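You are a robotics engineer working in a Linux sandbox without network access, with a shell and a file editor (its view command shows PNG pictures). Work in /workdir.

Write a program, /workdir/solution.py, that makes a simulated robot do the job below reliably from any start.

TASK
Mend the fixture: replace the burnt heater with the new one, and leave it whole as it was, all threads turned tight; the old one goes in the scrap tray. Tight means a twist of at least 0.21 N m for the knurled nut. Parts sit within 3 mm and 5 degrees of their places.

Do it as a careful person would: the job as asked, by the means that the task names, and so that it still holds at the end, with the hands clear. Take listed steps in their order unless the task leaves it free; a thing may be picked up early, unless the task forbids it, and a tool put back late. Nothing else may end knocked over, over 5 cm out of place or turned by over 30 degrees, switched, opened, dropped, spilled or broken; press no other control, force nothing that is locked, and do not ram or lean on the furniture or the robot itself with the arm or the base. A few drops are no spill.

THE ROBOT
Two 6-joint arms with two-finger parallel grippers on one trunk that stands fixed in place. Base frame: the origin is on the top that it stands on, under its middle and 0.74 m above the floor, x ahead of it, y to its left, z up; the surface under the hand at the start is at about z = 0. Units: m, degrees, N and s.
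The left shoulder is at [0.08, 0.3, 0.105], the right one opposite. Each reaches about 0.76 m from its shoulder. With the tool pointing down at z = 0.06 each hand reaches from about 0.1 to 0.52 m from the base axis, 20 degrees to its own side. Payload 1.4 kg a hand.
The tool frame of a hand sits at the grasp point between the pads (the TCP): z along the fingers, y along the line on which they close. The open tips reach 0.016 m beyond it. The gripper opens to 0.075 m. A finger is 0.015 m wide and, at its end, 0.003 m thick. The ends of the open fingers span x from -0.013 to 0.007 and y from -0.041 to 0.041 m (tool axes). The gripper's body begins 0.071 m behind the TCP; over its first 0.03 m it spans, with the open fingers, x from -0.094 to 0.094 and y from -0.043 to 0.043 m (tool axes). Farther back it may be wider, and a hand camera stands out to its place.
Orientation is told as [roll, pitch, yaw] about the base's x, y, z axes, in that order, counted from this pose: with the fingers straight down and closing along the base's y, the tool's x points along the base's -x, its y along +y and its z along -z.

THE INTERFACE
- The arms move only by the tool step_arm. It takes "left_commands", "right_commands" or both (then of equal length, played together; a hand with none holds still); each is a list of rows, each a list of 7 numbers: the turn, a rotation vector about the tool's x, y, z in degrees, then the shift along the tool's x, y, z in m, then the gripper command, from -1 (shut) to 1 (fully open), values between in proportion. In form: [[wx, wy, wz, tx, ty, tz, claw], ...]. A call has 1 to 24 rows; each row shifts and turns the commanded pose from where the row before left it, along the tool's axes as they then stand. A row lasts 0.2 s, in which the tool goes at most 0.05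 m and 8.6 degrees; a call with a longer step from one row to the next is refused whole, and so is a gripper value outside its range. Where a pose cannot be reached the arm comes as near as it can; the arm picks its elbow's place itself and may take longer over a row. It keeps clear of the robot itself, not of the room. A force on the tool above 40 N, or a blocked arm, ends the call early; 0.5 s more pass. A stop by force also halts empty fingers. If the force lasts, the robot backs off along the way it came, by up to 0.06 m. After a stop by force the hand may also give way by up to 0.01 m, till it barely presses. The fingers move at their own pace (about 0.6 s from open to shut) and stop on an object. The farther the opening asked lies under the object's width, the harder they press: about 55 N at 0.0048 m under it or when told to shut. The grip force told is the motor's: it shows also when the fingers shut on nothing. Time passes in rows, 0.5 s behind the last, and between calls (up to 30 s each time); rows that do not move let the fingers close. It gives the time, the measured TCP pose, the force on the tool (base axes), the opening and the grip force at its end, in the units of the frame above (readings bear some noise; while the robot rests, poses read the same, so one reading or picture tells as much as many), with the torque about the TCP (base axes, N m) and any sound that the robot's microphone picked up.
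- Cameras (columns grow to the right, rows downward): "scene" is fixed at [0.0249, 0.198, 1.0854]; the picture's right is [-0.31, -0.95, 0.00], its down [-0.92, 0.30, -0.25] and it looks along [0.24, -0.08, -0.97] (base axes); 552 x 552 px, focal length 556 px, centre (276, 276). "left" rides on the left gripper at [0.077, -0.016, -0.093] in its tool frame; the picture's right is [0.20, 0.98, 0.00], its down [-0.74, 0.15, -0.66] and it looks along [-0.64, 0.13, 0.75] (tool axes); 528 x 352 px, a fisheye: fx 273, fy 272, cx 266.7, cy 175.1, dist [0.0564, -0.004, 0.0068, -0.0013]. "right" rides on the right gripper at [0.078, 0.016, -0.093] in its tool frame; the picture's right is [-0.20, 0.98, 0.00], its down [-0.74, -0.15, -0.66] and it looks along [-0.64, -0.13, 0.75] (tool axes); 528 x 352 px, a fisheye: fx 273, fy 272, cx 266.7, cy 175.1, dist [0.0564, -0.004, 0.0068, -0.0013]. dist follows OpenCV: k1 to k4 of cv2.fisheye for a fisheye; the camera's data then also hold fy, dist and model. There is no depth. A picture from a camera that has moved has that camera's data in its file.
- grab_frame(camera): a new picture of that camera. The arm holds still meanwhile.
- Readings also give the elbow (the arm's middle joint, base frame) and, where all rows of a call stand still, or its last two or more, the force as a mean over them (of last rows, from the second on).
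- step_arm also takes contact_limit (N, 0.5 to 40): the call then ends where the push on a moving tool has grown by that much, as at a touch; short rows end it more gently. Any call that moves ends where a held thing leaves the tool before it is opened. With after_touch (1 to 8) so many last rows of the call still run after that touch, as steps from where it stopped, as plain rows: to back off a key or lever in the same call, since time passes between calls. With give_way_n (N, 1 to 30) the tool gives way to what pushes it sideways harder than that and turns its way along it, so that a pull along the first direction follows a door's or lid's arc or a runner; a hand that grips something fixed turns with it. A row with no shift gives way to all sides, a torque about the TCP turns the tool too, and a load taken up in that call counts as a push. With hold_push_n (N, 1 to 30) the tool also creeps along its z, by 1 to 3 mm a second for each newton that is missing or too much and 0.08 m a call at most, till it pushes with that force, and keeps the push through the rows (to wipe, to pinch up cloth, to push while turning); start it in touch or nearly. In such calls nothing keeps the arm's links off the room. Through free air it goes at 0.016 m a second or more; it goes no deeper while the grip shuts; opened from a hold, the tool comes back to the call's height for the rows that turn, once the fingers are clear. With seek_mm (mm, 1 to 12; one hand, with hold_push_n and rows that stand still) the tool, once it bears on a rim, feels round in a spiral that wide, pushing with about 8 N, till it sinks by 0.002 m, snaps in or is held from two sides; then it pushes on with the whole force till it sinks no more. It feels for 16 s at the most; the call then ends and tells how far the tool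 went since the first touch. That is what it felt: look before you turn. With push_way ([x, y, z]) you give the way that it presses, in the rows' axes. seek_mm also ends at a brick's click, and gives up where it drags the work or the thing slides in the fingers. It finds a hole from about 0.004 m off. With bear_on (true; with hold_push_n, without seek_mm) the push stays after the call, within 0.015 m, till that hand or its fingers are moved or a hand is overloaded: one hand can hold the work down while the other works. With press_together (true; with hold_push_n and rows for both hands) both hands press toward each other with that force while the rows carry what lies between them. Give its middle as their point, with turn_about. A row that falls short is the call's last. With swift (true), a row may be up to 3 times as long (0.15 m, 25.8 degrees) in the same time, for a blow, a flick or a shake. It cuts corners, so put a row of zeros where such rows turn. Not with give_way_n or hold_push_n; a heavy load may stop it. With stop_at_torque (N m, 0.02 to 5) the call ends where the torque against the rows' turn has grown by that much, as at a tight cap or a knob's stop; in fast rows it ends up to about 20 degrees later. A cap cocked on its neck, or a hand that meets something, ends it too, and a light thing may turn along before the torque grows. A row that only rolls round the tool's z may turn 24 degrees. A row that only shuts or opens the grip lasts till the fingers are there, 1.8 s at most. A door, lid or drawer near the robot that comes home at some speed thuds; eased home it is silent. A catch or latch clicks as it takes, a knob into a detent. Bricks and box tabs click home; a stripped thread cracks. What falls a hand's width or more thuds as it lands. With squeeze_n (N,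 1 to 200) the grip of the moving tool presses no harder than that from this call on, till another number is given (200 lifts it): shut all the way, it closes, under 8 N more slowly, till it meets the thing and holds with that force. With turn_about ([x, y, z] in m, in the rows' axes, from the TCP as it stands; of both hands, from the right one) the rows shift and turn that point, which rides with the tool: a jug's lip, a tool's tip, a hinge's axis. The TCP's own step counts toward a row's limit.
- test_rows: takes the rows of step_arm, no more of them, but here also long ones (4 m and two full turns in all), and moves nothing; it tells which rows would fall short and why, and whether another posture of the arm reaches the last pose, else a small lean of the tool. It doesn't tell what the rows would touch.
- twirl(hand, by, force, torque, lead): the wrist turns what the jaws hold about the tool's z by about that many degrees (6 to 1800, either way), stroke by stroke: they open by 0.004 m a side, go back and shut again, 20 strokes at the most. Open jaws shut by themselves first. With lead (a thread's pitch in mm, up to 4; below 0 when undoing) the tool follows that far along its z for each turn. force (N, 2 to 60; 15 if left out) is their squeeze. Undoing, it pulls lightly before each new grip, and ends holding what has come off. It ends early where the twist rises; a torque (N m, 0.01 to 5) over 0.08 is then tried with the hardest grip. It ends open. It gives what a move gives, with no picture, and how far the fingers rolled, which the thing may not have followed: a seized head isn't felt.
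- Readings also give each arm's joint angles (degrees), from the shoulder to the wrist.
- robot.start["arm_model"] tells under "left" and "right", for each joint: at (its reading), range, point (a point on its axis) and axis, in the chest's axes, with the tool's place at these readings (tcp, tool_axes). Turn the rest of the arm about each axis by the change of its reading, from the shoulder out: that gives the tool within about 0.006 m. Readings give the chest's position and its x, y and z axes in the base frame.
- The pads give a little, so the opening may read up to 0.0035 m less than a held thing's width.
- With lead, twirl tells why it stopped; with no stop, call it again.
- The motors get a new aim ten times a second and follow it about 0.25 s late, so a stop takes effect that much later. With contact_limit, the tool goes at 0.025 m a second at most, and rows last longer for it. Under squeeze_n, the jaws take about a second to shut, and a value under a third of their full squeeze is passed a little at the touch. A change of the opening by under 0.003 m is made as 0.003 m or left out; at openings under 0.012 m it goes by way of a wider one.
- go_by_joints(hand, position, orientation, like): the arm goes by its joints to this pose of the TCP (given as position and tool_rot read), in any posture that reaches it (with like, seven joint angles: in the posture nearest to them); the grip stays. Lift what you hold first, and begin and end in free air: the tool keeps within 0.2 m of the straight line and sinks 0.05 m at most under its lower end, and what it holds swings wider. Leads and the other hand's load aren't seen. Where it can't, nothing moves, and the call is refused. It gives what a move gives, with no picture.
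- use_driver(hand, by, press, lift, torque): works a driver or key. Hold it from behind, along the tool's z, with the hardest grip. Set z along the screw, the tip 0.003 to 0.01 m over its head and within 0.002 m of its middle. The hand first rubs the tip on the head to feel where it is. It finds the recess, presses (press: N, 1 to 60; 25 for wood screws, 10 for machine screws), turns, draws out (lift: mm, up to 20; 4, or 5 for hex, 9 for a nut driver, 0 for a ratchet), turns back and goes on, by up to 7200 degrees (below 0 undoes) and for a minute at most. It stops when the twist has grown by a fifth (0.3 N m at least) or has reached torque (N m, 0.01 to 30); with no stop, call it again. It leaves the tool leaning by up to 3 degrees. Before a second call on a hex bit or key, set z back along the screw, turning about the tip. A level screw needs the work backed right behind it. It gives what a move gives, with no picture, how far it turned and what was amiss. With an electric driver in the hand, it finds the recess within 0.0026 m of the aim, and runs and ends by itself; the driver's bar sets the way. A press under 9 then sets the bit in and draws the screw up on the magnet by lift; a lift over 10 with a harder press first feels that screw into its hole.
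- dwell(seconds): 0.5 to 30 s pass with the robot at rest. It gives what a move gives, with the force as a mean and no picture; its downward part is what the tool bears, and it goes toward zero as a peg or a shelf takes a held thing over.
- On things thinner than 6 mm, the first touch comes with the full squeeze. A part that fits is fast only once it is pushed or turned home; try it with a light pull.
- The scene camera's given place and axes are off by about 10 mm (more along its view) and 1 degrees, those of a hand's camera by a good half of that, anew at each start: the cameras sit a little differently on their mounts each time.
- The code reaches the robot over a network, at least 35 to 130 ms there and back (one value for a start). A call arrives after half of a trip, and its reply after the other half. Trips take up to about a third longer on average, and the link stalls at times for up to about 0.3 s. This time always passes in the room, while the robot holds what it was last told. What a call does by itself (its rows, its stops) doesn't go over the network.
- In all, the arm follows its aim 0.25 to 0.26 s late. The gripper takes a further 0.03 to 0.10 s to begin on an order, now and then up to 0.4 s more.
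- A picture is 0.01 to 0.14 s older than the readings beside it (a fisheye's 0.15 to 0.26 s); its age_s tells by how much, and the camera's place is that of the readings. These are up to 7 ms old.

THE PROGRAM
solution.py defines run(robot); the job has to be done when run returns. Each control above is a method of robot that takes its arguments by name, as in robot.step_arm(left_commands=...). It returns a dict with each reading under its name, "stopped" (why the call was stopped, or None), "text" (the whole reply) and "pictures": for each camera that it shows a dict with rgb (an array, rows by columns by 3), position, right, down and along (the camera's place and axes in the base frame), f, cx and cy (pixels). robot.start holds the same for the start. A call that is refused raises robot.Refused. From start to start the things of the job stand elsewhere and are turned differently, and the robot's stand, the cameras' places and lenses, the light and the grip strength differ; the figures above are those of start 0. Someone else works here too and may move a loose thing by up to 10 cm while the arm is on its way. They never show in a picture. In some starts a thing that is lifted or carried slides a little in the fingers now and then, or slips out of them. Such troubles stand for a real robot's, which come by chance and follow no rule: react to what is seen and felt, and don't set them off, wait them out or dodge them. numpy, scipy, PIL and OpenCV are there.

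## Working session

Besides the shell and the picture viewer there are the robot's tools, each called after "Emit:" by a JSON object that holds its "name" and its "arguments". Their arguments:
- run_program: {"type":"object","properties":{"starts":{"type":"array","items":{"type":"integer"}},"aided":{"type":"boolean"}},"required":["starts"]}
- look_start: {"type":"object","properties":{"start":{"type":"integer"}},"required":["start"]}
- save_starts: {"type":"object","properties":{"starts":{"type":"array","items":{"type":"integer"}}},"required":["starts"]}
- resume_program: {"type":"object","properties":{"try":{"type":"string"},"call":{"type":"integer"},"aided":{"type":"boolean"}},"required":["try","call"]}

Start 0 reads:
t: 0.0
left_position: [0.3975, 0.2944, 0.1164]
left_tool_rot: [-0.7, 0.2, 0.2]
left_wrist_force: [0.6, -0.4, 0.5]
left_torque: [-0.01, -0.05, -0.01]
left_finger_gap: 0.075
left_grasp_force: 0.2
left_joint angles: [0.5, 24.7, 0.0, 76.3, 79.1, 89.3, 0.7]
left_elbow: [0.1901, 0.2989, 0.3449]
right_position: [0.398, -0.2937, 0.1246]
right_tool_rot: [0.6, 0.7, -0.2]
right_wrist_force: [-0.6, -0.1, 0.3]
right_torque: [0.03, 0.01, -0.02]
right_finger_gap: 0.075
right_grasp_force: 0.1
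right_joint angles: [0.6, 25.4, 0.0, 73.6, 81.6, 89.4, 0.9]
right_elbow: [0.1931, -0.2981, 0.3428]
chest position: [-0.0001, -0.0, 0.1052]
chest axes: [[1.0, 0.0, 0.0], [0.0, 1.0, 0.0], [0.0, 0.0, 1.0]]
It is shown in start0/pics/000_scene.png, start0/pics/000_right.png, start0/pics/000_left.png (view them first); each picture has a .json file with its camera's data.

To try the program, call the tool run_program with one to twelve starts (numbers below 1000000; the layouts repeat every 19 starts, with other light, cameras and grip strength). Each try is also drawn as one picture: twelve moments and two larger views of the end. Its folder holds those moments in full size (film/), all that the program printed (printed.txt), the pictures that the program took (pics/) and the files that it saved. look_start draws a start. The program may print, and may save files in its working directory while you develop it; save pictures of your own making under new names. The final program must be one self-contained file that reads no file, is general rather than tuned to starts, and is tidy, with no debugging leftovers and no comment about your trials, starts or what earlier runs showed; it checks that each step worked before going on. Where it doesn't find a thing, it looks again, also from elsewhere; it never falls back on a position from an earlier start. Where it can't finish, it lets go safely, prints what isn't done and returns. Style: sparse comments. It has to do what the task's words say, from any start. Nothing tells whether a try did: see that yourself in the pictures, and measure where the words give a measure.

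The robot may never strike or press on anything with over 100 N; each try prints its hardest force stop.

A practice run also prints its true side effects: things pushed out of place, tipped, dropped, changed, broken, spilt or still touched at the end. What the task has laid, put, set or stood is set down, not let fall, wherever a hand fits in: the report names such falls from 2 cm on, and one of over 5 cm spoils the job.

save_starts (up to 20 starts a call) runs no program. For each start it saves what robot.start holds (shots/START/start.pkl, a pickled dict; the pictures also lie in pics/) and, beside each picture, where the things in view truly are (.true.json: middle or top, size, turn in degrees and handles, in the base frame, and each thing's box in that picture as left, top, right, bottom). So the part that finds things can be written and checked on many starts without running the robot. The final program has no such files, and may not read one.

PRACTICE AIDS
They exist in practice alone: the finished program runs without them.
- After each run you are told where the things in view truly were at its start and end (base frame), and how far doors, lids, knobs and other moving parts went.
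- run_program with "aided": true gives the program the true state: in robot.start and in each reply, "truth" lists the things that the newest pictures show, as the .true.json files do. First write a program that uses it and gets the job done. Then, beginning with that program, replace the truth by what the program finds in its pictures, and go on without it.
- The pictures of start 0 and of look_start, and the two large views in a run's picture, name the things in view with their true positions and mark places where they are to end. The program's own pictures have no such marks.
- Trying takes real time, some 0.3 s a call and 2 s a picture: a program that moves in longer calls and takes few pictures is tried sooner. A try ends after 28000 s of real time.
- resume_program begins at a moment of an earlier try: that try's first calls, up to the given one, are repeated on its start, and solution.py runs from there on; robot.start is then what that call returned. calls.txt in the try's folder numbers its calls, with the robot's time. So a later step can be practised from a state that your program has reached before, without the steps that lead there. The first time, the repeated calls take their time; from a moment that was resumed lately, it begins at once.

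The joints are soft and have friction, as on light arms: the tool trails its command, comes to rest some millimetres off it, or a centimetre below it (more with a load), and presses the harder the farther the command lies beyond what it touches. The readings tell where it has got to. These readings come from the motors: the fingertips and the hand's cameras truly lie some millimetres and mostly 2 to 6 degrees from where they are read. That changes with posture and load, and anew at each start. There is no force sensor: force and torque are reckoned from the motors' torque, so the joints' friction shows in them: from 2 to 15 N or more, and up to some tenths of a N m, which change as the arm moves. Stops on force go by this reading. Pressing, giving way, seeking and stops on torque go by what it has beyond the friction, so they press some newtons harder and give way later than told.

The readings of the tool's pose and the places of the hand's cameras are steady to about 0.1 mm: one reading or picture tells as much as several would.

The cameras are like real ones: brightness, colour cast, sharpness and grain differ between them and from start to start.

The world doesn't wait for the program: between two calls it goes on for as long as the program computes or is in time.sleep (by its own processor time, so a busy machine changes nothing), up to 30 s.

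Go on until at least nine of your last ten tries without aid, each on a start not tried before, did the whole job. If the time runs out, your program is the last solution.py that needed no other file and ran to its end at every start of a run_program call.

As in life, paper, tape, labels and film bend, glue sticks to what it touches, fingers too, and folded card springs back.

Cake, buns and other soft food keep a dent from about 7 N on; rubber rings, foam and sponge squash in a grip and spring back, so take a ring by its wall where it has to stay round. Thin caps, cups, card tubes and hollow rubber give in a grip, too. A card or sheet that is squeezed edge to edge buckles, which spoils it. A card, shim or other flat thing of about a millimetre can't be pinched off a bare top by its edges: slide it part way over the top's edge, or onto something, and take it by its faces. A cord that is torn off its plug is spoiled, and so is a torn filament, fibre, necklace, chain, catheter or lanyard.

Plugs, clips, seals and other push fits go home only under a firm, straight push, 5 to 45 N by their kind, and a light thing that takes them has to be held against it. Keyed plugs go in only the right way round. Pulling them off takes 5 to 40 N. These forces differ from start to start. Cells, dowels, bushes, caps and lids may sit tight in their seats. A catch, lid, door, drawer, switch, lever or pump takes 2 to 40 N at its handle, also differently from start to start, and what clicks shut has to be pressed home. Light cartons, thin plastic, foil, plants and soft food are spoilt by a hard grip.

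```bash
cd /workdir; ls -laR . | head -50; cat start0/pics/*.json; nproc; free -g; python3 -V
```

```text
.:
total 16
drwxr-xr-x  4 agent agent 4096 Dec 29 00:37 .
drwxr-xr-x 22 root  root  4096 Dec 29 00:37 ..
drwxr-xr-x  2 agent agent 4096 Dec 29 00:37 pics
drwxr-xr-x  3 agent agent 4096 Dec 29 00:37 start0

./pics:
total 8
drwxr-xr-x 2 agent agent 4096 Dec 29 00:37 .
drwxr-xr-x 4 agent agent 4096 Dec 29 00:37 ..

./start0:
total 12
drwxr-xr-x 3 agent agent 4096 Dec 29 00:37 .
drwxr-xr-x 4 agent agent 4096 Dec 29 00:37 ..
drwxr-xr-x 2 agent agent 4096 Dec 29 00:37 pics

./start0/pics:
total 944
drwxr-xr-x 2 agent agent   4096 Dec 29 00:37 .
drwxr-xr-x 3 agent agent   4096 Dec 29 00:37 ..
-rw-r--r-- 1 agent agent    274 Jan  1  1970 000_left.json
-rw-r--r-- 1 agent agent 247833 Jan  1  1970 000_left.png
-rw-r--r-- 1 agent agent    276 Jan  1  1970 000_right.json
-rw-r--r-- 1 agent agent 209291 Jan  1  1970 000_right.png
-rw-r--r-- 1 agent agent    197 Jan  1  1970 000_scene.json
-rw-r--r-- 1 agent agent 480010 Jan  1  1970 000_scene.png
{"position": [0.3205, 0.278, 0.2101], "right": [-0.2067, 0.9784, -0.0114], "down": [0.7414, 0.1642, 0.6507], "along": [0.6384, 0.1261, -0.7593], "f": 273.0, "cx": 266.7, "cy": 175.1, "fy": 272.0, "dist": [0.0564, -0.004, 0.0068, -0.0013], "model": "fisheye", "age_s": 0.189}{"position": [0.3214, -0.2787, 0.2185], "right": [0.2055, 0.9787, 0.0077], "down": [0.7463, -0.1617, 0.6456], "along": [0.6331, -0.1268, -0.7637], "f": 273.0, "cx": 266.7, "cy": 175.1, "fy": 272.0, "dist": [0.0564, -0.004, 0.0068, -0.0013], "model": "fisheye", "age_s": 0.256}{"position": [0.0249, 0.198, 1.0854], "right": [-0.3118, -0.9502, 0.0], "down": [-0.9203, 0.302, -0.2488], "along": [0.2364, -0.0776, -0.9686], "f": 556.2, "cx": 276.0, "cy": 276.0, "age_s": 0.043}2
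               total        used        free      shared  buff/cache   available
Mem:               3           0           3           0           0           3
Swap:              0           0           0
Python 3.13.15
```

View /workdir/start0/pics/000_scene.png

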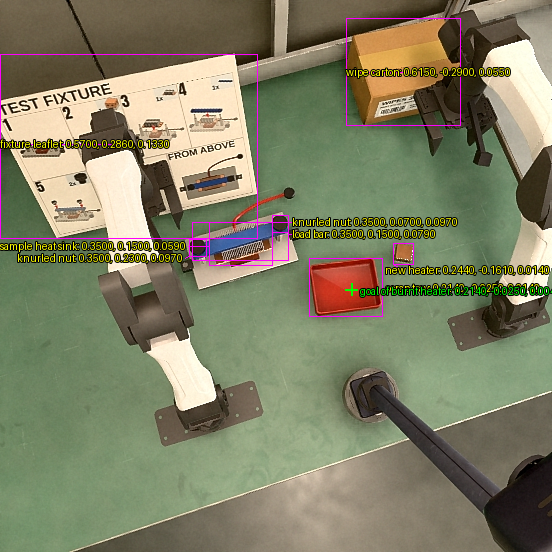

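View /workdir/start0/pics/000_right.png

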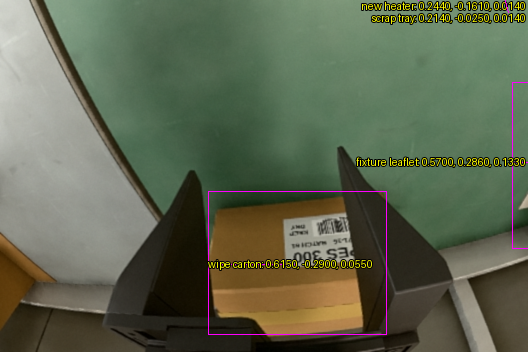

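View /workdir/start0/pics/000_left.png

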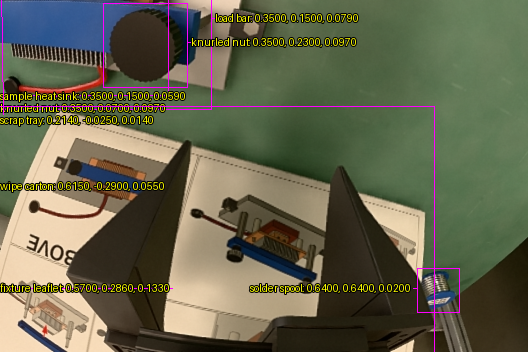

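Emit:
{"name": "save_starts", "arguments": {"starts": [0,1,2,3,4,5,6,7,8,9,10,11,12,13,14,15,16,17,18]}}

```text
shots/0: start.pkl, pics/000_scene.true.json, pics/000_right.true.json, pics/000_left.true.json
shots/1: start.pkl, pics/000_scene.true.json, pics/000_right.true.json, pics/000_left.true.json
shots/2: start.pkl, pics/000_scene.true.json, pics/000_right.true.json, pics/000_left.true.json
shots/3: start.pkl, pics/000_scene.true.json, pics/000_right.true.json, pics/000_left.true.json
shots/4: start.pkl, pics/000_scene.true.json, pics/000_right.true.json, pics/000_left.true.json
shots/5: start.pkl, pics/000_scene.true.json, pics/000_right.true.json, pics/000_left.true.json
shots/6: start.pkl, pics/000_scene.true.json, pics/000_right.true.json, pics/000_left.true.json
shots/7: start.pkl, pics/000_scene.true.json, pics/000_right.true.json, pics/000_left.true.json
shots/8: start.pkl, pics/000_scene.true.json, pics/000_right.true.json, pics/000_left.true.json
shots/9: start.pkl, pics/000_scene.true.json, pics/000_right.true.json, pics/000_left.true.json
shots/10: start.pkl, pics/000_scene.true.json, pics/000_right.true.json, pics/000_left.true.json
shots/11: start.pkl, pics/000_scene.true.json, pics/000_right.true.json, pics/000_left.true.json
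shots/12: start.pkl, pics/000_scene.true.json, pics/000_right.true.json, pics/000_left.true.json
shots/13: start.pkl, pics/000_scene.true.json, pics/000_right.true.json, pics/000_left.true.json
shots/14: start.pkl, pics/000_scene.true.json, pics/000_right.true.json, pics/000_left.true.json
shots/15: start.pkl, pics/000_scene.true.json, pics/000_right.true.json, pics/000_left.true.json
shots/16: start.pkl, pics/000_scene.true.json, pics/000_right.true.json, pics/000_left.true.json
shots/17: start.pkl, pics/000_scene.true.json, pics/000_right.true.json, pics/000_left.true.json
shots/18: start.pkl, pics/000_scene.true.json, pics/000_right.true.json, pics/000_left.true.json
```

```bash
cd /workdir; ls -R shots | head -30; for f in shots/0/pics/*.true.json; do echo $f; cat $f; echo; done; pip list 2>/dev/null
```

```text
shots:
0
1
10
11
12
13
14
15
16
17
18
2
3
4
5
6
7
8
9

shots/0:
pics
start.pkl

shots/0/pics:
000_left.json
000_left.png
000_left.true.json
000_right.json
shots/0/pics/000_left.true.json
{"time_s": 0.0, "things": [{"name": "new heater", "centre": [0.244, -0.161, 0.014], "size": [0.032, 0.032, 0.028], "yaw": -27.0, "tilt": 0, "foot_top_z": [0.0, 0.028]}, {"name": "sample heat sink", "centre": [0.35, 0.15, 0.059], "size": [0.112, 0.054, 0.027], "yaw": -90.0, "tilt": 0, "foot_top_z": [0.046, 0.073], "box": [-28, -75, 168, 95]}, {"name": "load bar", "centre": [0.35, 0.15, 0.079], "size": [0.188, 0.026, 0.012], "yaw": -90.0, "tilt": 0, "foot_top_z": [0.073, 0.085], "box": [-63, -75, 211, 109]}, {"name": "knurled nut", "centre": [0.35, 0.23, 0.097], "size": [0.03, 0.03, 0.024], "yaw": -90.0, "tilt": 0, "foot_top_z": [0.085, 0.109], "box": [103, 3, 187, 87]}, {"name": "knurled nut", "centre": [0.35, 0.07, 0.097], "size": [0.03, 0.03, 0.024], "yaw": -90.0, "tilt":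 0, "foot_top_z": [0.085, 0.109], "box": [-52, 5, -28, 50]}, {"name": "mend scrap", "top": [0.214, -0.025, 0.004], "size": [0.124, 0.094], "yaw": 80.0}, {"name": "fixture leaflet", "centre": [0.57, 0.286, 0.133], "size": [0.42, 0.193, 0.265], "yaw": -94.0, "tilt": 0, "foot_top_z": [0.0, 0.265], "box": [-65, 106, 434, 467]}, {"name": "wipe carton", "centre": [0.615, -0.29, 0.055], "size": [0.2, 0.15, 0.11], "yaw": -94.0, "tilt": 0, "foot_top_z": [0.0, 0.11], "box": [-65, 121, -16, 253]}, {"name": "scrap tray", "centre": [0.214, -0.025, 0.014], "size": [0.13, 0.1, 0.028], "yaw": 80.0, "tilt": 0, "foot_top_z": [0.0, 0.028], "box": [-2, -93, 8, -82]}, {"name": "solder spool", "centre": [0.64, 0.64, 0.02], "size": [0.054, 0.054, 0.04], "yaw": -70.0, "tilt": 0, "foot_top_z": [0.0, 0.04], "box": [417, 268, 459, 312]}]}
shots/0/pics/000_right.true.json
{"time_s": 0.0, "things": [{"name": "new heater", "centre": [0.244, -0.161, 0.014], "size": [0.032, 0.032, 0.028], "yaw": -27.0, "tilt": 0, "foot_top_z": [0.0, 0.028], "box": [368, -148, 468, -83]}, {"name": "sample heat sink", "centre": [0.35, 0.15, 0.059], "size": [0.112, 0.054, 0.027], "yaw": -90.0, "tilt": 0, "foot_top_z": [0.046, 0.073]}, {"name": "load bar", "centre": [0.35, 0.15, 0.079], "size": [0.188, 0.026, 0.012], "yaw": -90.0, "tilt": 0, "foot_top_z": [0.073, 0.085]}, {"name": "knurled nut", "centre": [0.35, 0.23, 0.097], "size": [0.03, 0.03, 0.024], "yaw": -90.0, "tilt": 0, "foot_top_z": [0.085, 0.109]}, {"name": "knurled nut", "centre": [0.35, 0.07, 0.097], "size": [0.03, 0.03, 0.024], "yaw": -90.0, "tilt": 0, "foot_top_z": [0.085, 0.109]}, {"name": "mend scrap", "top": [0.214, -0.025, 0.004], "size": [0.124, 0.094], "yaw": 80.0}, {"name": "fixture leaflet", "centre": [0.57, 0.286, 0.133], "size": [0.42, 0.193, 0.265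], "yaw": -94.0, "tilt": 0, "foot_top_z": [0.0, 0.265], "box": [512, 82, 597, 248]}, {"name": "wipe carton", "centre": [0.615, -0.29, 0.055], "size": [0.2, 0.15, 0.11], "yaw": -94.0, "tilt": 0, "foot_top_z": [0.0, 0.11], "box": [208, 191, 386, 334]}, {"name": "scrap tray", "centre": [0.214, -0.025, 0.014], "size": [0.13, 0.1, 0.028], "yaw": 80.0, "tilt": 0, "foot_top_z": [0.0, 0.028], "box": [483, -113, 534, -85]}, {"name": "solder spool", "centre": [0.64, 0.64, 0.02], "size": [0.054, 0.054, 0.04], "yaw": -70.0, "tilt": 0, "foot_top_z": [0.0, 0.04]}]}
shots/0/pics/000_scene.true.json
{"time_s": 0.0, "things": [{"name": "new heater", "centre": [0.244, -0.161, 0.014], "size": [0.032, 0.032, 0.028], "yaw": -27.0, "tilt": 0, "foot_top_z": [0.0, 0.028], "box": [393, 243, 413, 264]}, {"name": "sample heat sink", "centre": [0.35, 0.15, 0.059], "size": [0.112, 0.054, 0.027], "yaw": -90.0, "tilt": 0, "foot_top_z": [0.046, 0.073], "box": [209, 222, 272, 265]}, {"name": "load bar", "centre": [0.35, 0.15, 0.079], "size": [0.188, 0.026, 0.012], "yaw": -90.0, "tilt": 0, "foot_top_z": [0.073, 0.085], "box": [192, 222, 288, 260]}, {"name": "knurled nut", "centre": [0.35, 0.23, 0.097], "size": [0.03, 0.03, 0.024], "yaw": -90.0, "tilt": 0, "foot_top_z": [0.085, 0.109], "box": [189, 239, 206, 256]}, {"name": "knurled nut", "centre": [0.35, 0.07, 0.097], "size": [0.03, 0.03, 0.024], "yaw": -90.0, "tilt": 0, "foot_top_z": [0.085, 0.109], "box": [272, 215, 288, 232]}, {"name": "mend scrap", "top": [0.214, -0.025, 0.004], "size": [0.124, 0.094], "yaw": 80.0}, {"name": "fixture leaflet", "centre": [0.57, 0.286, 0.133], "size": [0.42, 0.193, 0.265], "yaw": -94.0, "tilt": 0, "foot_top_z": [0.0, 0.265], "box": [0, 54, 257, 238]}, {"name": "wipe carton", "centre": [0.615, -0.29, 0.055], "size": [0.2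, 0.15, 0.11], "yaw": -94.0, "tilt": 0, "foot_top_z": [0.0, 0.11], "box": [346, 18, 460, 125]}, {"name": "scrap tray", "centre": [0.214, -0.025, 0.014], "size": [0.13, 0.1, 0.028], "yaw": 80.0, "tilt": 0, "foot_top_z": [0.0, 0.028], "box": [309, 258, 382, 316]}, {"name": "solder spool", "centre": [0.64, 0.64, 0.02], "size": [0.054, 0.054, 0.04], "yaw": -70.0, "tilt": 0, "foot_top_z": [0.0, 0.04]}]}
```

```bash
cd /workdir; python3 -c "
import json,pickle,numpy as np
for s in range(19):
    t=json.load(open(f'shots/{s}/pics/000_scene.true.json'))['things']
    print('--',s)
    for x in t:
        print('  ',x['name'],x.get('centre',x.get('top')),x['size'],x['yaw'])
d=pickle.load(open('shots/0/start.pkl','rb'))
for k,v in d.items():
    if k!='pictures': print(k,v)
print({k:{a:(b if a!='rgb' else b.shape) for a,b in v.items()} for k,v in d['pictures'].items()})
"; python3 -c "
import cv2,scipy,numpy,PIL; print(cv2.__version__,scipy.__version__,numpy.__version__,PIL.__version__)
import importlib
for m in ['matplotlib','torch','sklearn','skimage','mujoco','numba']:
    try: importlib.import_module(m); print(m,'ok')
    except Exception as e: print(m,'no')
"; which gcc g++ cc
```

```text
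-- 0
   new heater [0.244, -0.161, 0.014] [0.032, 0.032, 0.028] -27.0
   sample heat sink [0.35, 0.15, 0.059] [0.112, 0.054, 0.027] -90.0
   load bar [0.35, 0.15, 0.079] [0.188, 0.026, 0.012] -90.0
   knurled nut [0.35, 0.23, 0.097] [0.03, 0.03, 0.024] -90.0
   knurled nut [0.35, 0.07, 0.097] [0.03, 0.03, 0.024] -90.0
   mend scrap [0.214, -0.025, 0.004] [0.124, 0.094] 80.0
   fixture leaflet [0.57, 0.286, 0.133] [0.42, 0.193, 0.265] -94.0
   wipe carton [0.615, -0.29, 0.055] [0.2, 0.15, 0.11] -94.0
   scrap tray [0.214, -0.025, 0.014] [0.13, 0.1, 0.028] 80.0
   solder spool [0.64, 0.64, 0.02] [0.054, 0.054, 0.04] -70.0
-- 1
   new heater [0.2, 0.065, 0.014] [0.032, 0.032, 0.028] -98.0
   sample heat sink [0.35, 0.15, 0.059] [0.112, 0.054, 0.027] -90.0
   load bar [0.35, 0.15, 0.079] [0.188, 0.026, 0.012] -90.0
   knurled nut [0.35, 0.23, 0.097] [0.03, 0.03, 0.024] -90.0
   knurled nut [0.35, 0.07, 0.097] [0.03, 0.03, 0.024] -90.0
   mend scrap [0.222, -0.133, 0.004] [0.124, 0.094] -82.0
   fixture leaflet [0.595, 0.189, 0.133] [0.42, 0.193, 0.265] -88.0
   wipe carton [0.615, -0.29, 0.055] [0.2, 0.15, 0.11] -94.0
   scrap tray [0.222, -0.133, 0.014] [0.13, 0.1, 0.028] -82.0
   solder spool [0.64, 0.64, 0.02] [0.054, 0.054, 0.04] -70.0
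-- 2
   new heater [0.132, -0.037, 0.014] [0.032, 0.032, 0.028] 103.0
   sample heat sink [0.3, 0.1, 0.059] [0.112, 0.054, 0.027] -90.0
   load bar [0.3, 0.1, 0.079] [0.188, 0.026, 0.012] -90.0
   knurled nut [0.3, 0.18, 0.097] [0.03, 0.03, 0.024] -90.0
   knurled nut [0.3, 0.02, 0.097] [0.03, 0.03, 0.024] -90.0
   mend scrap [0.35, -0.155, 0.004] [0.124, 0.094] -90.0
   fixture leaflet [0.512, 0.162, 0.133] [0.42, 0.193, 0.265] -84.0
   wipe carton [0.565, -0.34, 0.055] [0.2, 0.15, 0.11] -94.0
   scrap tray [0.35, -0.155, 0.014] [0.13, 0.1, 0.028] -90.0
   solder spool [0.59, 0.59, 0.02] [0.054, 0.054, 0.04] -70.0
-- 3
   new heater [0.344, -0.393, 0.014] [0.032, 0.032, 0.028] 176.0
   sample heat sink [0.35, -0.25, 0.059] [0.112, 0.054, 0.027] -90.0
   load bar [0.35, -0.25, 0.079] [0.188, 0.026, 0.012] -90.0
   knurled nut [0.35, -0.17, 0.097] [0.03, 0.03, 0.024] -90.0
   knurled nut [0.35, -0.33, 0.097] [0.03, 0.03, 0.024] -90.0
   mend scrap [0.318, -0.509, 0.004] [0.124, 0.094] 89.0
   fixture leaflet [0.581, -0.164, 0.133] [0.42, 0.193, 0.265] -85.0
   scrap tray [0.318, -0.509, 0.014] [0.13, 0.1, 0.028] 89.0
   solder spool [0.64, 0.24, 0.02] [0.054, 0.054, 0.04] -70.0
-- 4
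   new heater [0.248, 0.11, 0.014] [0.032, 0.032, 0.028] -93.0
   sample heat sink [0.35, 0.15, 0.059] [0.112, 0.054, 0.027] -90.0
   load bar [0.35, 0.15, 0.079] [0.188, 0.026, 0.012] -90.0
   knurled nut [0.35, 0.23, 0.097] [0.03, 0.03, 0.024] -90.0
   knurled nut [0.35, 0.07, 0.097] [0.03, 0.03, 0.024] -90.0
   burnt heater [0.35, 0.15, 0.032] [0.032, 0.032, 0.028] -90.0
   mend scrap [0.239, -0.141, 0.004] [0.124, 0.094] -168.0
   fixture leaflet [0.576, 0.247, 0.133] [0.42, 0.193, 0.265] -88.0
   wipe carton [0.615, -0.29, 0.055] [0.2, 0.15, 0.11] -94.0
   scrap tray [0.239, -0.141, 0.014] [0.13, 0.1, 0.028] -168.0
   solder spool [0.64, 0.64, 0.02] [0.054, 0.054, 0.04] -70.0
-- 5
   new heater [0.167, 0.074, 0.014] [0.032, 0.032, 0.028] -157.0
   sample heat sink [0.35, 0.05, 0.059] [0.112, 0.054, 0.027] -90.0
   load bar [0.35, 0.05, 0.079] [0.188, 0.026, 0.012] -90.0
   knurled nut [0.35, 0.13, 0.097] [0.03, 0.03, 0.024] -90.0
   knurled nut [0.35, -0.03, 0.097] [0.03, 0.03, 0.024] -90.0
   mend scrap [0.375, -0.143, 0.004] [0.124, 0.094] 33.0
   fixture leaflet [0.553, 0.211, 0.133] [0.42, 0.193, 0.265] -85.0
   scrap tray [0.375, -0.143, 0.014] [0.13, 0.1, 0.028] 33.0
   wipe carton [0.615, -0.39, 0.055] [0.2, 0.15, 0.11] -94.0
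-- 6
   new heater [0.227, 0.04, 0.014] [0.032, 0.032, 0.028] -41.0
   sample heat sink [0.35, 0.05, 0.059] [0.112, 0.054, 0.027] -90.0
   load bar [0.35, 0.05, 0.079] [0.188, 0.026, 0.012] -90.0
   knurled nut [0.35, 0.13, 0.097] [0.03, 0.03, 0.024] -90.0
   knurled nut [0.35, -0.03, 0.097] [0.03, 0.03, 0.024] -90.0
   mend scrap [0.385, -0.144, 0.004] [0.124, 0.094] 38.0
   scrap tray [0.385, -0.144, 0.014] [0.13, 0.1, 0.028] 38.0
   fixture leaflet [0.564, 0.176, 0.133] [0.42, 0.193, 0.265] -81.0
   wipe carton [0.615, -0.39, 0.055] [0.2, 0.15, 0.11] -94.0
   solder spool [0.64, 0.54, 0.02] [0.054, 0.054, 0.04] -70.0
-- 7
   new heater [0.189, 0.075, 0.014] [0.032, 0.032, 0.028] -61.0
   sample heat sink [0.3, 0.1, 0.059] [0.112, 0.054, 0.027] -90.0
   load bar [0.3, 0.1, 0.079] [0.188, 0.026, 0.012] -90.0
   knurled nut [0.3, 0.18, 0.097] [0.03, 0.03, 0.024] -90.0
   knurled nut [0.3, 0.02, 0.097] [0.03, 0.03, 0.024] -90.0
   mend scrap [0.35, -0.155, 0.004] [0.124, 0.094] -90.0
   wipe carton [0.565, -0.34, 0.055] [0.2, 0.15, 0.11] -94.0
   scrap tray [0.35, -0.155, 0.014] [0.13, 0.1, 0.028] -90.0
   fixture leaflet [0.514, 0.194, 0.133] [0.42, 0.193, 0.265] -79.0
   solder spool [0.59, 0.59, 0.02] [0.054, 0.054, 0.04] -70.0
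-- 8
   new heater [0.363, -0.48, 0.014] [0.032, 0.032, 0.028] 65.0
   sample heat sink [0.35, -0.2, 0.059] [0.112, 0.054, 0.027] -90.0
   load bar [0.35, -0.2, 0.079] [0.188, 0.026, 0.012] -90.0
   knurled nut [0.35, -0.12, 0.097] [0.03, 0.03, 0.024] -90.0
   knurled nut [0.35, -0.28, 0.097] [0.03, 0.03, 0.024] -90.0
   burnt heater [0.35, -0.2, 0.032] [0.032, 0.032, 0.028] -90.0
   mend scrap [0.228, -0.352, 0.004] [0.124, 0.094] -172.0
   scrap tray [0.228, -0.352, 0.014] [0.13, 0.1, 0.028] -172.0
   solder spool [0.64, 0.29, 0.02] [0.054, 0.054, 0.04] -70.0
   fixture leaflet [0.54, -0.052, 0.133] [0.42, 0.193, 0.265] -78.0
   wipe carton [0.615, -0.64, 0.055] [0.2, 0.15, 0.11] -94.0
-- 9
   new heater [0.194, 0.105, 0.014] [0.032, 0.032, 0.028] -88.0
   sample heat sink [0.3, 0.1, 0.059] [0.112, 0.054, 0.027] -90.0
   load bar [0.3, 0.1, 0.079] [0.188, 0.026, 0.012] -90.0
   knurled nut [0.3, 0.18, 0.097] [0.03, 0.03, 0.024] -90.0
   knurled nut [0.3, 0.02, 0.097] [0.03, 0.03, 0.024] -90.0
   mend scrap [0.35, -0.155, 0.004] [0.124, 0.094] -90.0
   fixture leaflet [0.532, 0.245, 0.133] [0.42, 0.193, 0.265] -89.0
   wipe carton [0.565, -0.34, 0.055] [0.2, 0.15, 0.11] -94.0
   scrap tray [0.35, -0.155, 0.014] [0.13, 0.1, 0.028] -90.0
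   solder spool [0.59, 0.59, 0.02] [0.054, 0.054, 0.04] -70.0
-- 10
   new heater [0.24, -0.108, 0.014] [0.032, 0.032, 0.028] -178.0
   sample heat sink [0.35, 0.05, 0.059] [0.112, 0.054, 0.027] -90.0
   load bar [0.35, 0.05, 0.079] [0.188, 0.026, 0.012] -90.0
   knurled nut [0.35, 0.13, 0.097] [0.03, 0.03, 0.024] -90.0
   knurled nut [0.35, -0.03, 0.097] [0.03, 0.03, 0.024] -90.0
   mend scrap [0.34, -0.157, 0.004] [0.124, 0.094] -180.0
   scrap tray [0.34, -0.157, 0.014] [0.13, 0.1, 0.028] -180.0
   fixture leaflet [0.588, 0.202, 0.133] [0.42, 0.193, 0.265] -83.0
   wipe carton [0.615, -0.39, 0.055] [0.2, 0.15, 0.11] -94.0
-- 11
   new heater [0.277, -0.011, 0.014] [0.032, 0.032, 0.028] -149.0
   sample heat sink [0.35, 0.15, 0.059] [0.112, 0.054, 0.027] -90.0
   load bar [0.35, 0.15, 0.079] [0.188, 0.026, 0.012] -90.0
   knurled nut [0.35, 0.23, 0.097] [0.03, 0.03, 0.024] -90.0
   knurled nut [0.35, 0.07, 0.097] [0.03, 0.03, 0.024] -90.0
   mend scrap [0.255, -0.16, 0.004] [0.124, 0.094] -8.0
   fixture leaflet [0.571, 0.287, 0.133] [0.42, 0.193, 0.265] -88.0
   wipe carton [0.615, -0.29, 0.055] [0.2, 0.15, 0.11] -94.0
   scrap tray [0.255, -0.16, 0.014] [0.13, 0.1, 0.028] -8.0
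   solder spool [0.64, 0.64, 0.02] [0.054, 0.054, 0.04] -70.0
-- 12
   new heater [0.108, -0.047, 0.014] [0.032, 0.032, 0.028] 0.0
   sample heat sink [0.35, 0.05, 0.059] [0.112, 0.054, 0.027] -90.0
   load bar [0.35, 0.05, 0.079] [0.188, 0.026, 0.012] -90.0
   knurled nut [0.35, 0.13, 0.097] [0.03, 0.03, 0.024] -90.0
   knurled nut [0.35, -0.03, 0.097] [0.03, 0.03, 0.024] -90.0
   mend scrap [0.4, -0.205, 0.004] [0.124, 0.094] -90.0
   scrap tray [0.4, -0.205, 0.014] [0.13, 0.1, 0.028] -90.0
   fixture leaflet [0.582, 0.155, 0.133] [0.42, 0.193, 0.265] -92.0
   wipe carton [0.615, -0.39, 0.055] [0.2, 0.15, 0.11] -94.0
   solder spool [0.64, 0.54, 0.02] [0.054, 0.054, 0.04] -70.0
-- 13
   new heater [0.259, -0.414, 0.014] [0.032, 0.032, 0.028] 122.0
   sample heat sink [0.3, -0.25, 0.059] [0.112, 0.054, 0.027] -90.0
   load bar [0.3, -0.25, 0.079] [0.188, 0.026, 0.012] -90.0
   knurled nut [0.3, -0.17, 0.097] [0.03, 0.03, 0.024] -90.0
   knurled nut [0.3, -0.33, 0.097] [0.03, 0.03, 0.024] -90.0
   mend scrap [0.35, -0.505, 0.004] [0.124, 0.094] -90.0
   solder spool [0.59, 0.24, 0.02] [0.054, 0.054, 0.04] -70.0
   scrap tray [0.35, -0.505, 0.014] [0.13, 0.1, 0.028] -90.0
   fixture leaflet [0.514, -0.098, 0.133] [0.42, 0.193, 0.265] -81.0
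-- 14
   new heater [0.343, -0.027, 0.014] [0.032, 0.032, 0.028] 21.0
   sample heat sink [0.35, 0.15, 0.059] [0.112, 0.054, 0.027] -90.0
   load bar [0.35, 0.15, 0.079] [0.188, 0.026, 0.012] -90.0
   knurled nut [0.35, 0.23, 0.097] [0.03, 0.03, 0.024] -90.0
   knurled nut [0.35, 0.07, 0.097] [0.03, 0.03, 0.024] -90.0
   mend scrap [0.182, -0.108, 0.004] [0.124, 0.094] -157.0
   wipe carton [0.615, -0.29, 0.055] [0.2, 0.15, 0.11] -94.0
   fixture leaflet [0.582, 0.138, 0.133] [0.42, 0.193, 0.265] -87.0
   scrap tray [0.182, -0.108, 0.014] [0.13, 0.1, 0.028] -157.0
   solder spool [0.64, 0.64, 0.02] [0.054, 0.054, 0.04] -70.0
-- 15
   new heater [0.168, -0.108, 0.014] [0.032, 0.032, 0.028] -178.0
   sample heat sink [0.35, 0.05, 0.059] [0.112, 0.054, 0.027] -90.0
   load bar [0.35, 0.05, 0.079] [0.188, 0.026, 0.012] -90.0
   knurled nut [0.35, 0.13, 0.097] [0.03, 0.03, 0.024] -90.0
   knurled nut [0.35, -0.03, 0.097] [0.03, 0.03, 0.024] -90.0
   mend scrap [0.342, -0.158, 0.004] [0.124, 0.094] 102.0
   fixture leaflet [0.554, 0.187, 0.133] [0.42, 0.193, 0.265] -79.0
   scrap tray [0.342, -0.158, 0.014] [0.13, 0.1, 0.028] 102.0
   wipe carton [0.615, -0.39, 0.055] [0.2, 0.15, 0.11] -94.0
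   solder spool [0.64, 0.54, 0.02] [0.054, 0.054, 0.04] -70.0
-- 16
   new heater [0.267, -0.476, 0.014] [0.032, 0.032, 0.028] 145.0
   sample heat sink [0.35, -0.25, 0.059] [0.112, 0.054, 0.027] -90.0
   load bar [0.35, -0.25, 0.079] [0.188, 0.026, 0.012] -90.0
   knurled nut [0.35, -0.17, 0.097] [0.03, 0.03, 0.024] -90.0
   knurled nut [0.35, -0.33, 0.097] [0.03, 0.03, 0.024] -90.0
   mend scrap [0.4, -0.505, 0.004] [0.124, 0.094] -90.0
   scrap tray [0.4, -0.505, 0.014] [0.13, 0.1, 0.028] -90.0
   fixture leaflet [0.562, -0.106, 0.133] [0.42, 0.193, 0.265] -78.0
   solder spool [0.64, 0.24, 0.02] [0.054, 0.054, 0.04] -70.0
-- 17
   new heater [0.162, -0.497, 0.014] [0.032, 0.032, 0.028] -44.0
   sample heat sink [0.35, -0.2, 0.059] [0.112, 0.054, 0.027] -90.0
   load bar [0.35, -0.2, 0.079] [0.188, 0.026, 0.012] -90.0
   knurled nut [0.35, -0.12, 0.097] [0.03, 0.03, 0.024] -90.0
   knurled nut [0.35, -0.28, 0.097] [0.03, 0.03, 0.024] -90.0
   mend scrap [0.325, -0.473, 0.004] [0.124, 0.094] 91.0
   scrap tray [0.325, -0.473, 0.014] [0.13, 0.1, 0.028] 91.0
   fixture leaflet [0.571, -0.14, 0.133] [0.42, 0.193, 0.265] -79.0
   solder spool [0.64, 0.29, 0.02] [0.054, 0.054, 0.04] -70.0
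   wipe carton [0.615, -0.64, 0.055] [0.2, 0.15, 0.11] -94.0
-- 18
   new heater [0.402, -0.381, 0.014] [0.032, 0.032, 0.028] -102.0
   sample heat sink [0.318, -0.035, 0.059] [0.112, 0.054, 0.027] -45.0
   load bar [0.318, -0.035, 0.079] [0.188, 0.026, 0.012] -45.0
   knurled nut [0.262, 0.021, 0.097] [0.03, 0.03, 0.024] -45.0
   knurled nut [0.375, -0.092, 0.097] [0.03, 0.03, 0.024] -45.0
   burnt heater [0.318, -0.035, 0.032] [0.032, 0.032, 0.028] -45.0
   mend scrap [0.406, -0.211, 0.004] [0.124, 0.094] 90.0
   scrap tray [0.406, -0.211, 0.014] [0.13, 0.1, 0.028] 90.0
   fixture leaflet [0.479, 0.142, 0.133] [0.42, 0.193, 0.265] -43.0
   wipe carton [0.817, -0.159, 0.055] [0.2, 0.15, 0.11] -49.0
stopped None
text t: 0.0
left_position: [0.3975, 0.2944, 0.1164]
left_tool_rot: [-0.7, 0.2, 0.2]
left_wrist_force: [0.6, -0.4, 0.5]
left_torque: [-0.01, -0.05, -0.01]
left_finger_gap: 0.075
left_grasp_force: 0.2
left_joint angles: [0.5, 24.7, 0.0, 76.3, 79.1, 89.3, 0.7]
left_elbow: [0.1901, 0.2989, 0.3449]
right_position: [0.398, -0.2937, 0.1246]
right_tool_rot: [0.6, 0.7, -0.2]
right_wrist_force: [-0.6, -0.1, 0.3]
right_torque: [0.03, 0.01, -0.02]
right_finger_gap: 0.075
right_grasp_force: 0.1
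right_joint angles: [0.6, 25.4, 0.0, 73.6, 81.6, 89.4, 0.9]
right_elbow: [0.1931, -0.2981, 0.3428]
chest position: [-0.0001, -0.0, 0.1052]
chest axes: [[1.0, 0.0, 0.0], [0.0, 1.0, 0.0], [0.0, 0.0, 1.0]]
t 0.0
left_position [0.3975, 0.2944, 0.1164]
left_tool_rot [-0.7, 0.2, 0.2]
left_wrist_force [0.6, -0.4, 0.5]
left_torque [-0.01, -0.05, -0.01]
left_finger_gap 0.075
left_grasp_force 0.2
left_joint angles [0.5, 24.7, 0.0, 76.3, 79.1, 89.3, 0.7]
left_elbow [0.1901, 0.2989, 0.3449]
right_position [0.398, -0.2937, 0.1246]
right_tool_rot [0.6, 0.7, -0.2]
right_wrist_force [-0.6, -0.1, 0.3]
right_torque [0.03, 0.01, -0.02]
right_finger_gap 0.075
right_grasp_force 0.1
right_joint angles [0.6, 25.4, 0.0, 73.6, 81.6, 89.4, 0.9]
right_elbow [0.1931, -0.2981, 0.3428]
chest position [-0.0001, -0.0, 0.1052]
chest axes [[1.0, 0.0, 0.0], [0.0, 1.0, 0.0], [0.0, 0.0, 1.0]]
arm_model {'left': {'at': [0.54, 24.74, 0.01, 76.34, 79.13, 89.3, 0.69], 'range': [[-148.0, 173.0], [-88.0, 118.0], [0.0, 0.0], [2.0, 175.0], [-88.0, 88.0], [2.0, 178.0], [-118.0, 118.0]], 'point': [[0.06, 0.3, -0.0409], [0.08, 0.2998, 0.0], [0.08, 0.2998, 0.0], [0.1905, 0.2988, 0.2398], [0.4424, 0.2964, 0.2516], [0.4817, 0.2961, 0.1774], [0.442, 0.296, 0.1423]], 'axis': [[0.0, 0.0, -1.0], [0.0093, 1.0, 0.0], [0.0, 0.0, 0.0], [0.0093, 1.0, 0.0], [0.0093, 1.0, 0.0], [1.0, -0.0093, -0.0037], [0.0038, 0.0122, 0.9999]], 'slides': [False, False, False, False, False, False, False], 'tcp': [0.3975, 0.2943, 0.0115], 'tool_axes': [[-1.0, -0.0027, 0.0039], [-0.0028, 0.9999, -0.0121], [-0.0038, -0.0122, -0.9999]]}, 'right': {'at': [0.64, 25.42, 0.0, 73.61, 81.62, 89.36, 0.85], 'range': [[-148.0, 173.0], [-88.0, 118.0], [0.0, 0.0], [2.0, 175.0], [-88.0, 88.0], [2.0, 178.0], [-118.0, 118.0]], 'point': [[0.06, -0.3, -0.0409], [0.08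, -0.2998, 0.0], [0.08, -0.2998, 0.0], [0.1933, -0.2985, 0.2385], [0.4447, -0.2957, 0.2593], [0.4833, -0.2953, 0.1848], [0.4434, -0.2953, 0.15]], 'axis': [[0.0, 0.0, 1.0], [-0.0111, 0.9999, 0.0], [0.0, 0.0, 0.0], [-0.0111, 0.9999, 0.0], [-0.0111, 0.9999, 0.0], [-0.9999, -0.0111, 0.0113], [-0.0114, 0.011, -0.9999]], 'slides': [False, False, False, False, False, False, False], 'tcp': [0.3979, -0.2937, 0.0195], 'tool_axes': [[-0.9999, 0.0038, 0.0115], [0.0039, 0.9999, 0.011], [-0.0114, 0.011, -0.9999]]}}
{'scene': {'position': array([0.0249, 0.198 , 1.0854]), 'right': array([-0.3118, -0.9502,  0.    ]), 'down': array([-0.9203,  0.302 , -0.2488]), 'along': array([ 0.2364, -0.0776, -0.9686]), 'f': 556.2, 'cx': 276.0, 'cy': 276.0, 'age_s': 0.043, 'rgb': (552, 552, 3)}, 'right': {'position': array([ 0.3214, -0.2787,  0.2185]), 'right': array([0.2055, 0.9787, 0.0077]), 'down': array([ 0.7463, -0.1617,  0.6456]), 'along': array([ 0.6331, -0.1268, -0.7637]), 'f': 273.0, 'cx': 266.7, 'cy': 175.1, 'fy': 272.0, 'dist': array([ 0.0564, -0.004 ,  0.0068, -0.0013]), 'model': 'fisheye', 'age_s': 0.256, 'rgb': (352, 528, 3)}, 'left': {'position': array([0.3205, 0.278 , 0.2101]), 'right': array([-0.2067,  0.9784, -0.0114]), 'down': array([0.7414, 0.1642, 0.6507]), 'along': array([ 0.6384,  0.1261, -0.7593]), 'f': 273.0, 'cx': 266.7, 'cy': 175.1, 'fy': 272.0, 'dist': array([ 0.0564, -0.004 ,  0.0068, -0.0013]), 'model': 'fisheye', 'age_s': 0.189, 'rgb': (352, 528, 3)}}
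4.12.0 1.16.1 2.3.5 12.3.0
matplotlib no
torch no
sklearn no
skimage no
mujoco ok
numba nowhich: no gcc in (/usr/local/sbin:/usr/local/bin:/usr/sbin:/usr/bin:/sbin:/bin)
which: no g++ in (/usr/local/sbin:/usr/local/bin:/usr/sbin:/usr/bin:/sbin:/bin)
which: no cc in (/usr/local/sbin:/usr/local/bin:/usr/sbin:/usr/bin:/sbin:/bin)
```

```bash
cd /workdir; mkdir -p v; python3 -c "
from PIL import Image
ims=[Image.open(f'shots/{s}/pics/000_scene.png') for s in range(19)]
for k in range(3):
    M=Image.new('RGB',(552*3,552*2))
    for i,im in enumerate(ims[1+k*6:1+k*6+6]): M.paste(im,(552*(i%3),552*(i//3)))
    M.save(f'v/m{k}.png')
ims[0].crop((0,40,330,310)).resize((1320,1080),Image.LANCZOS).save('v/c0.png')
"
```

```text
(no output)
```

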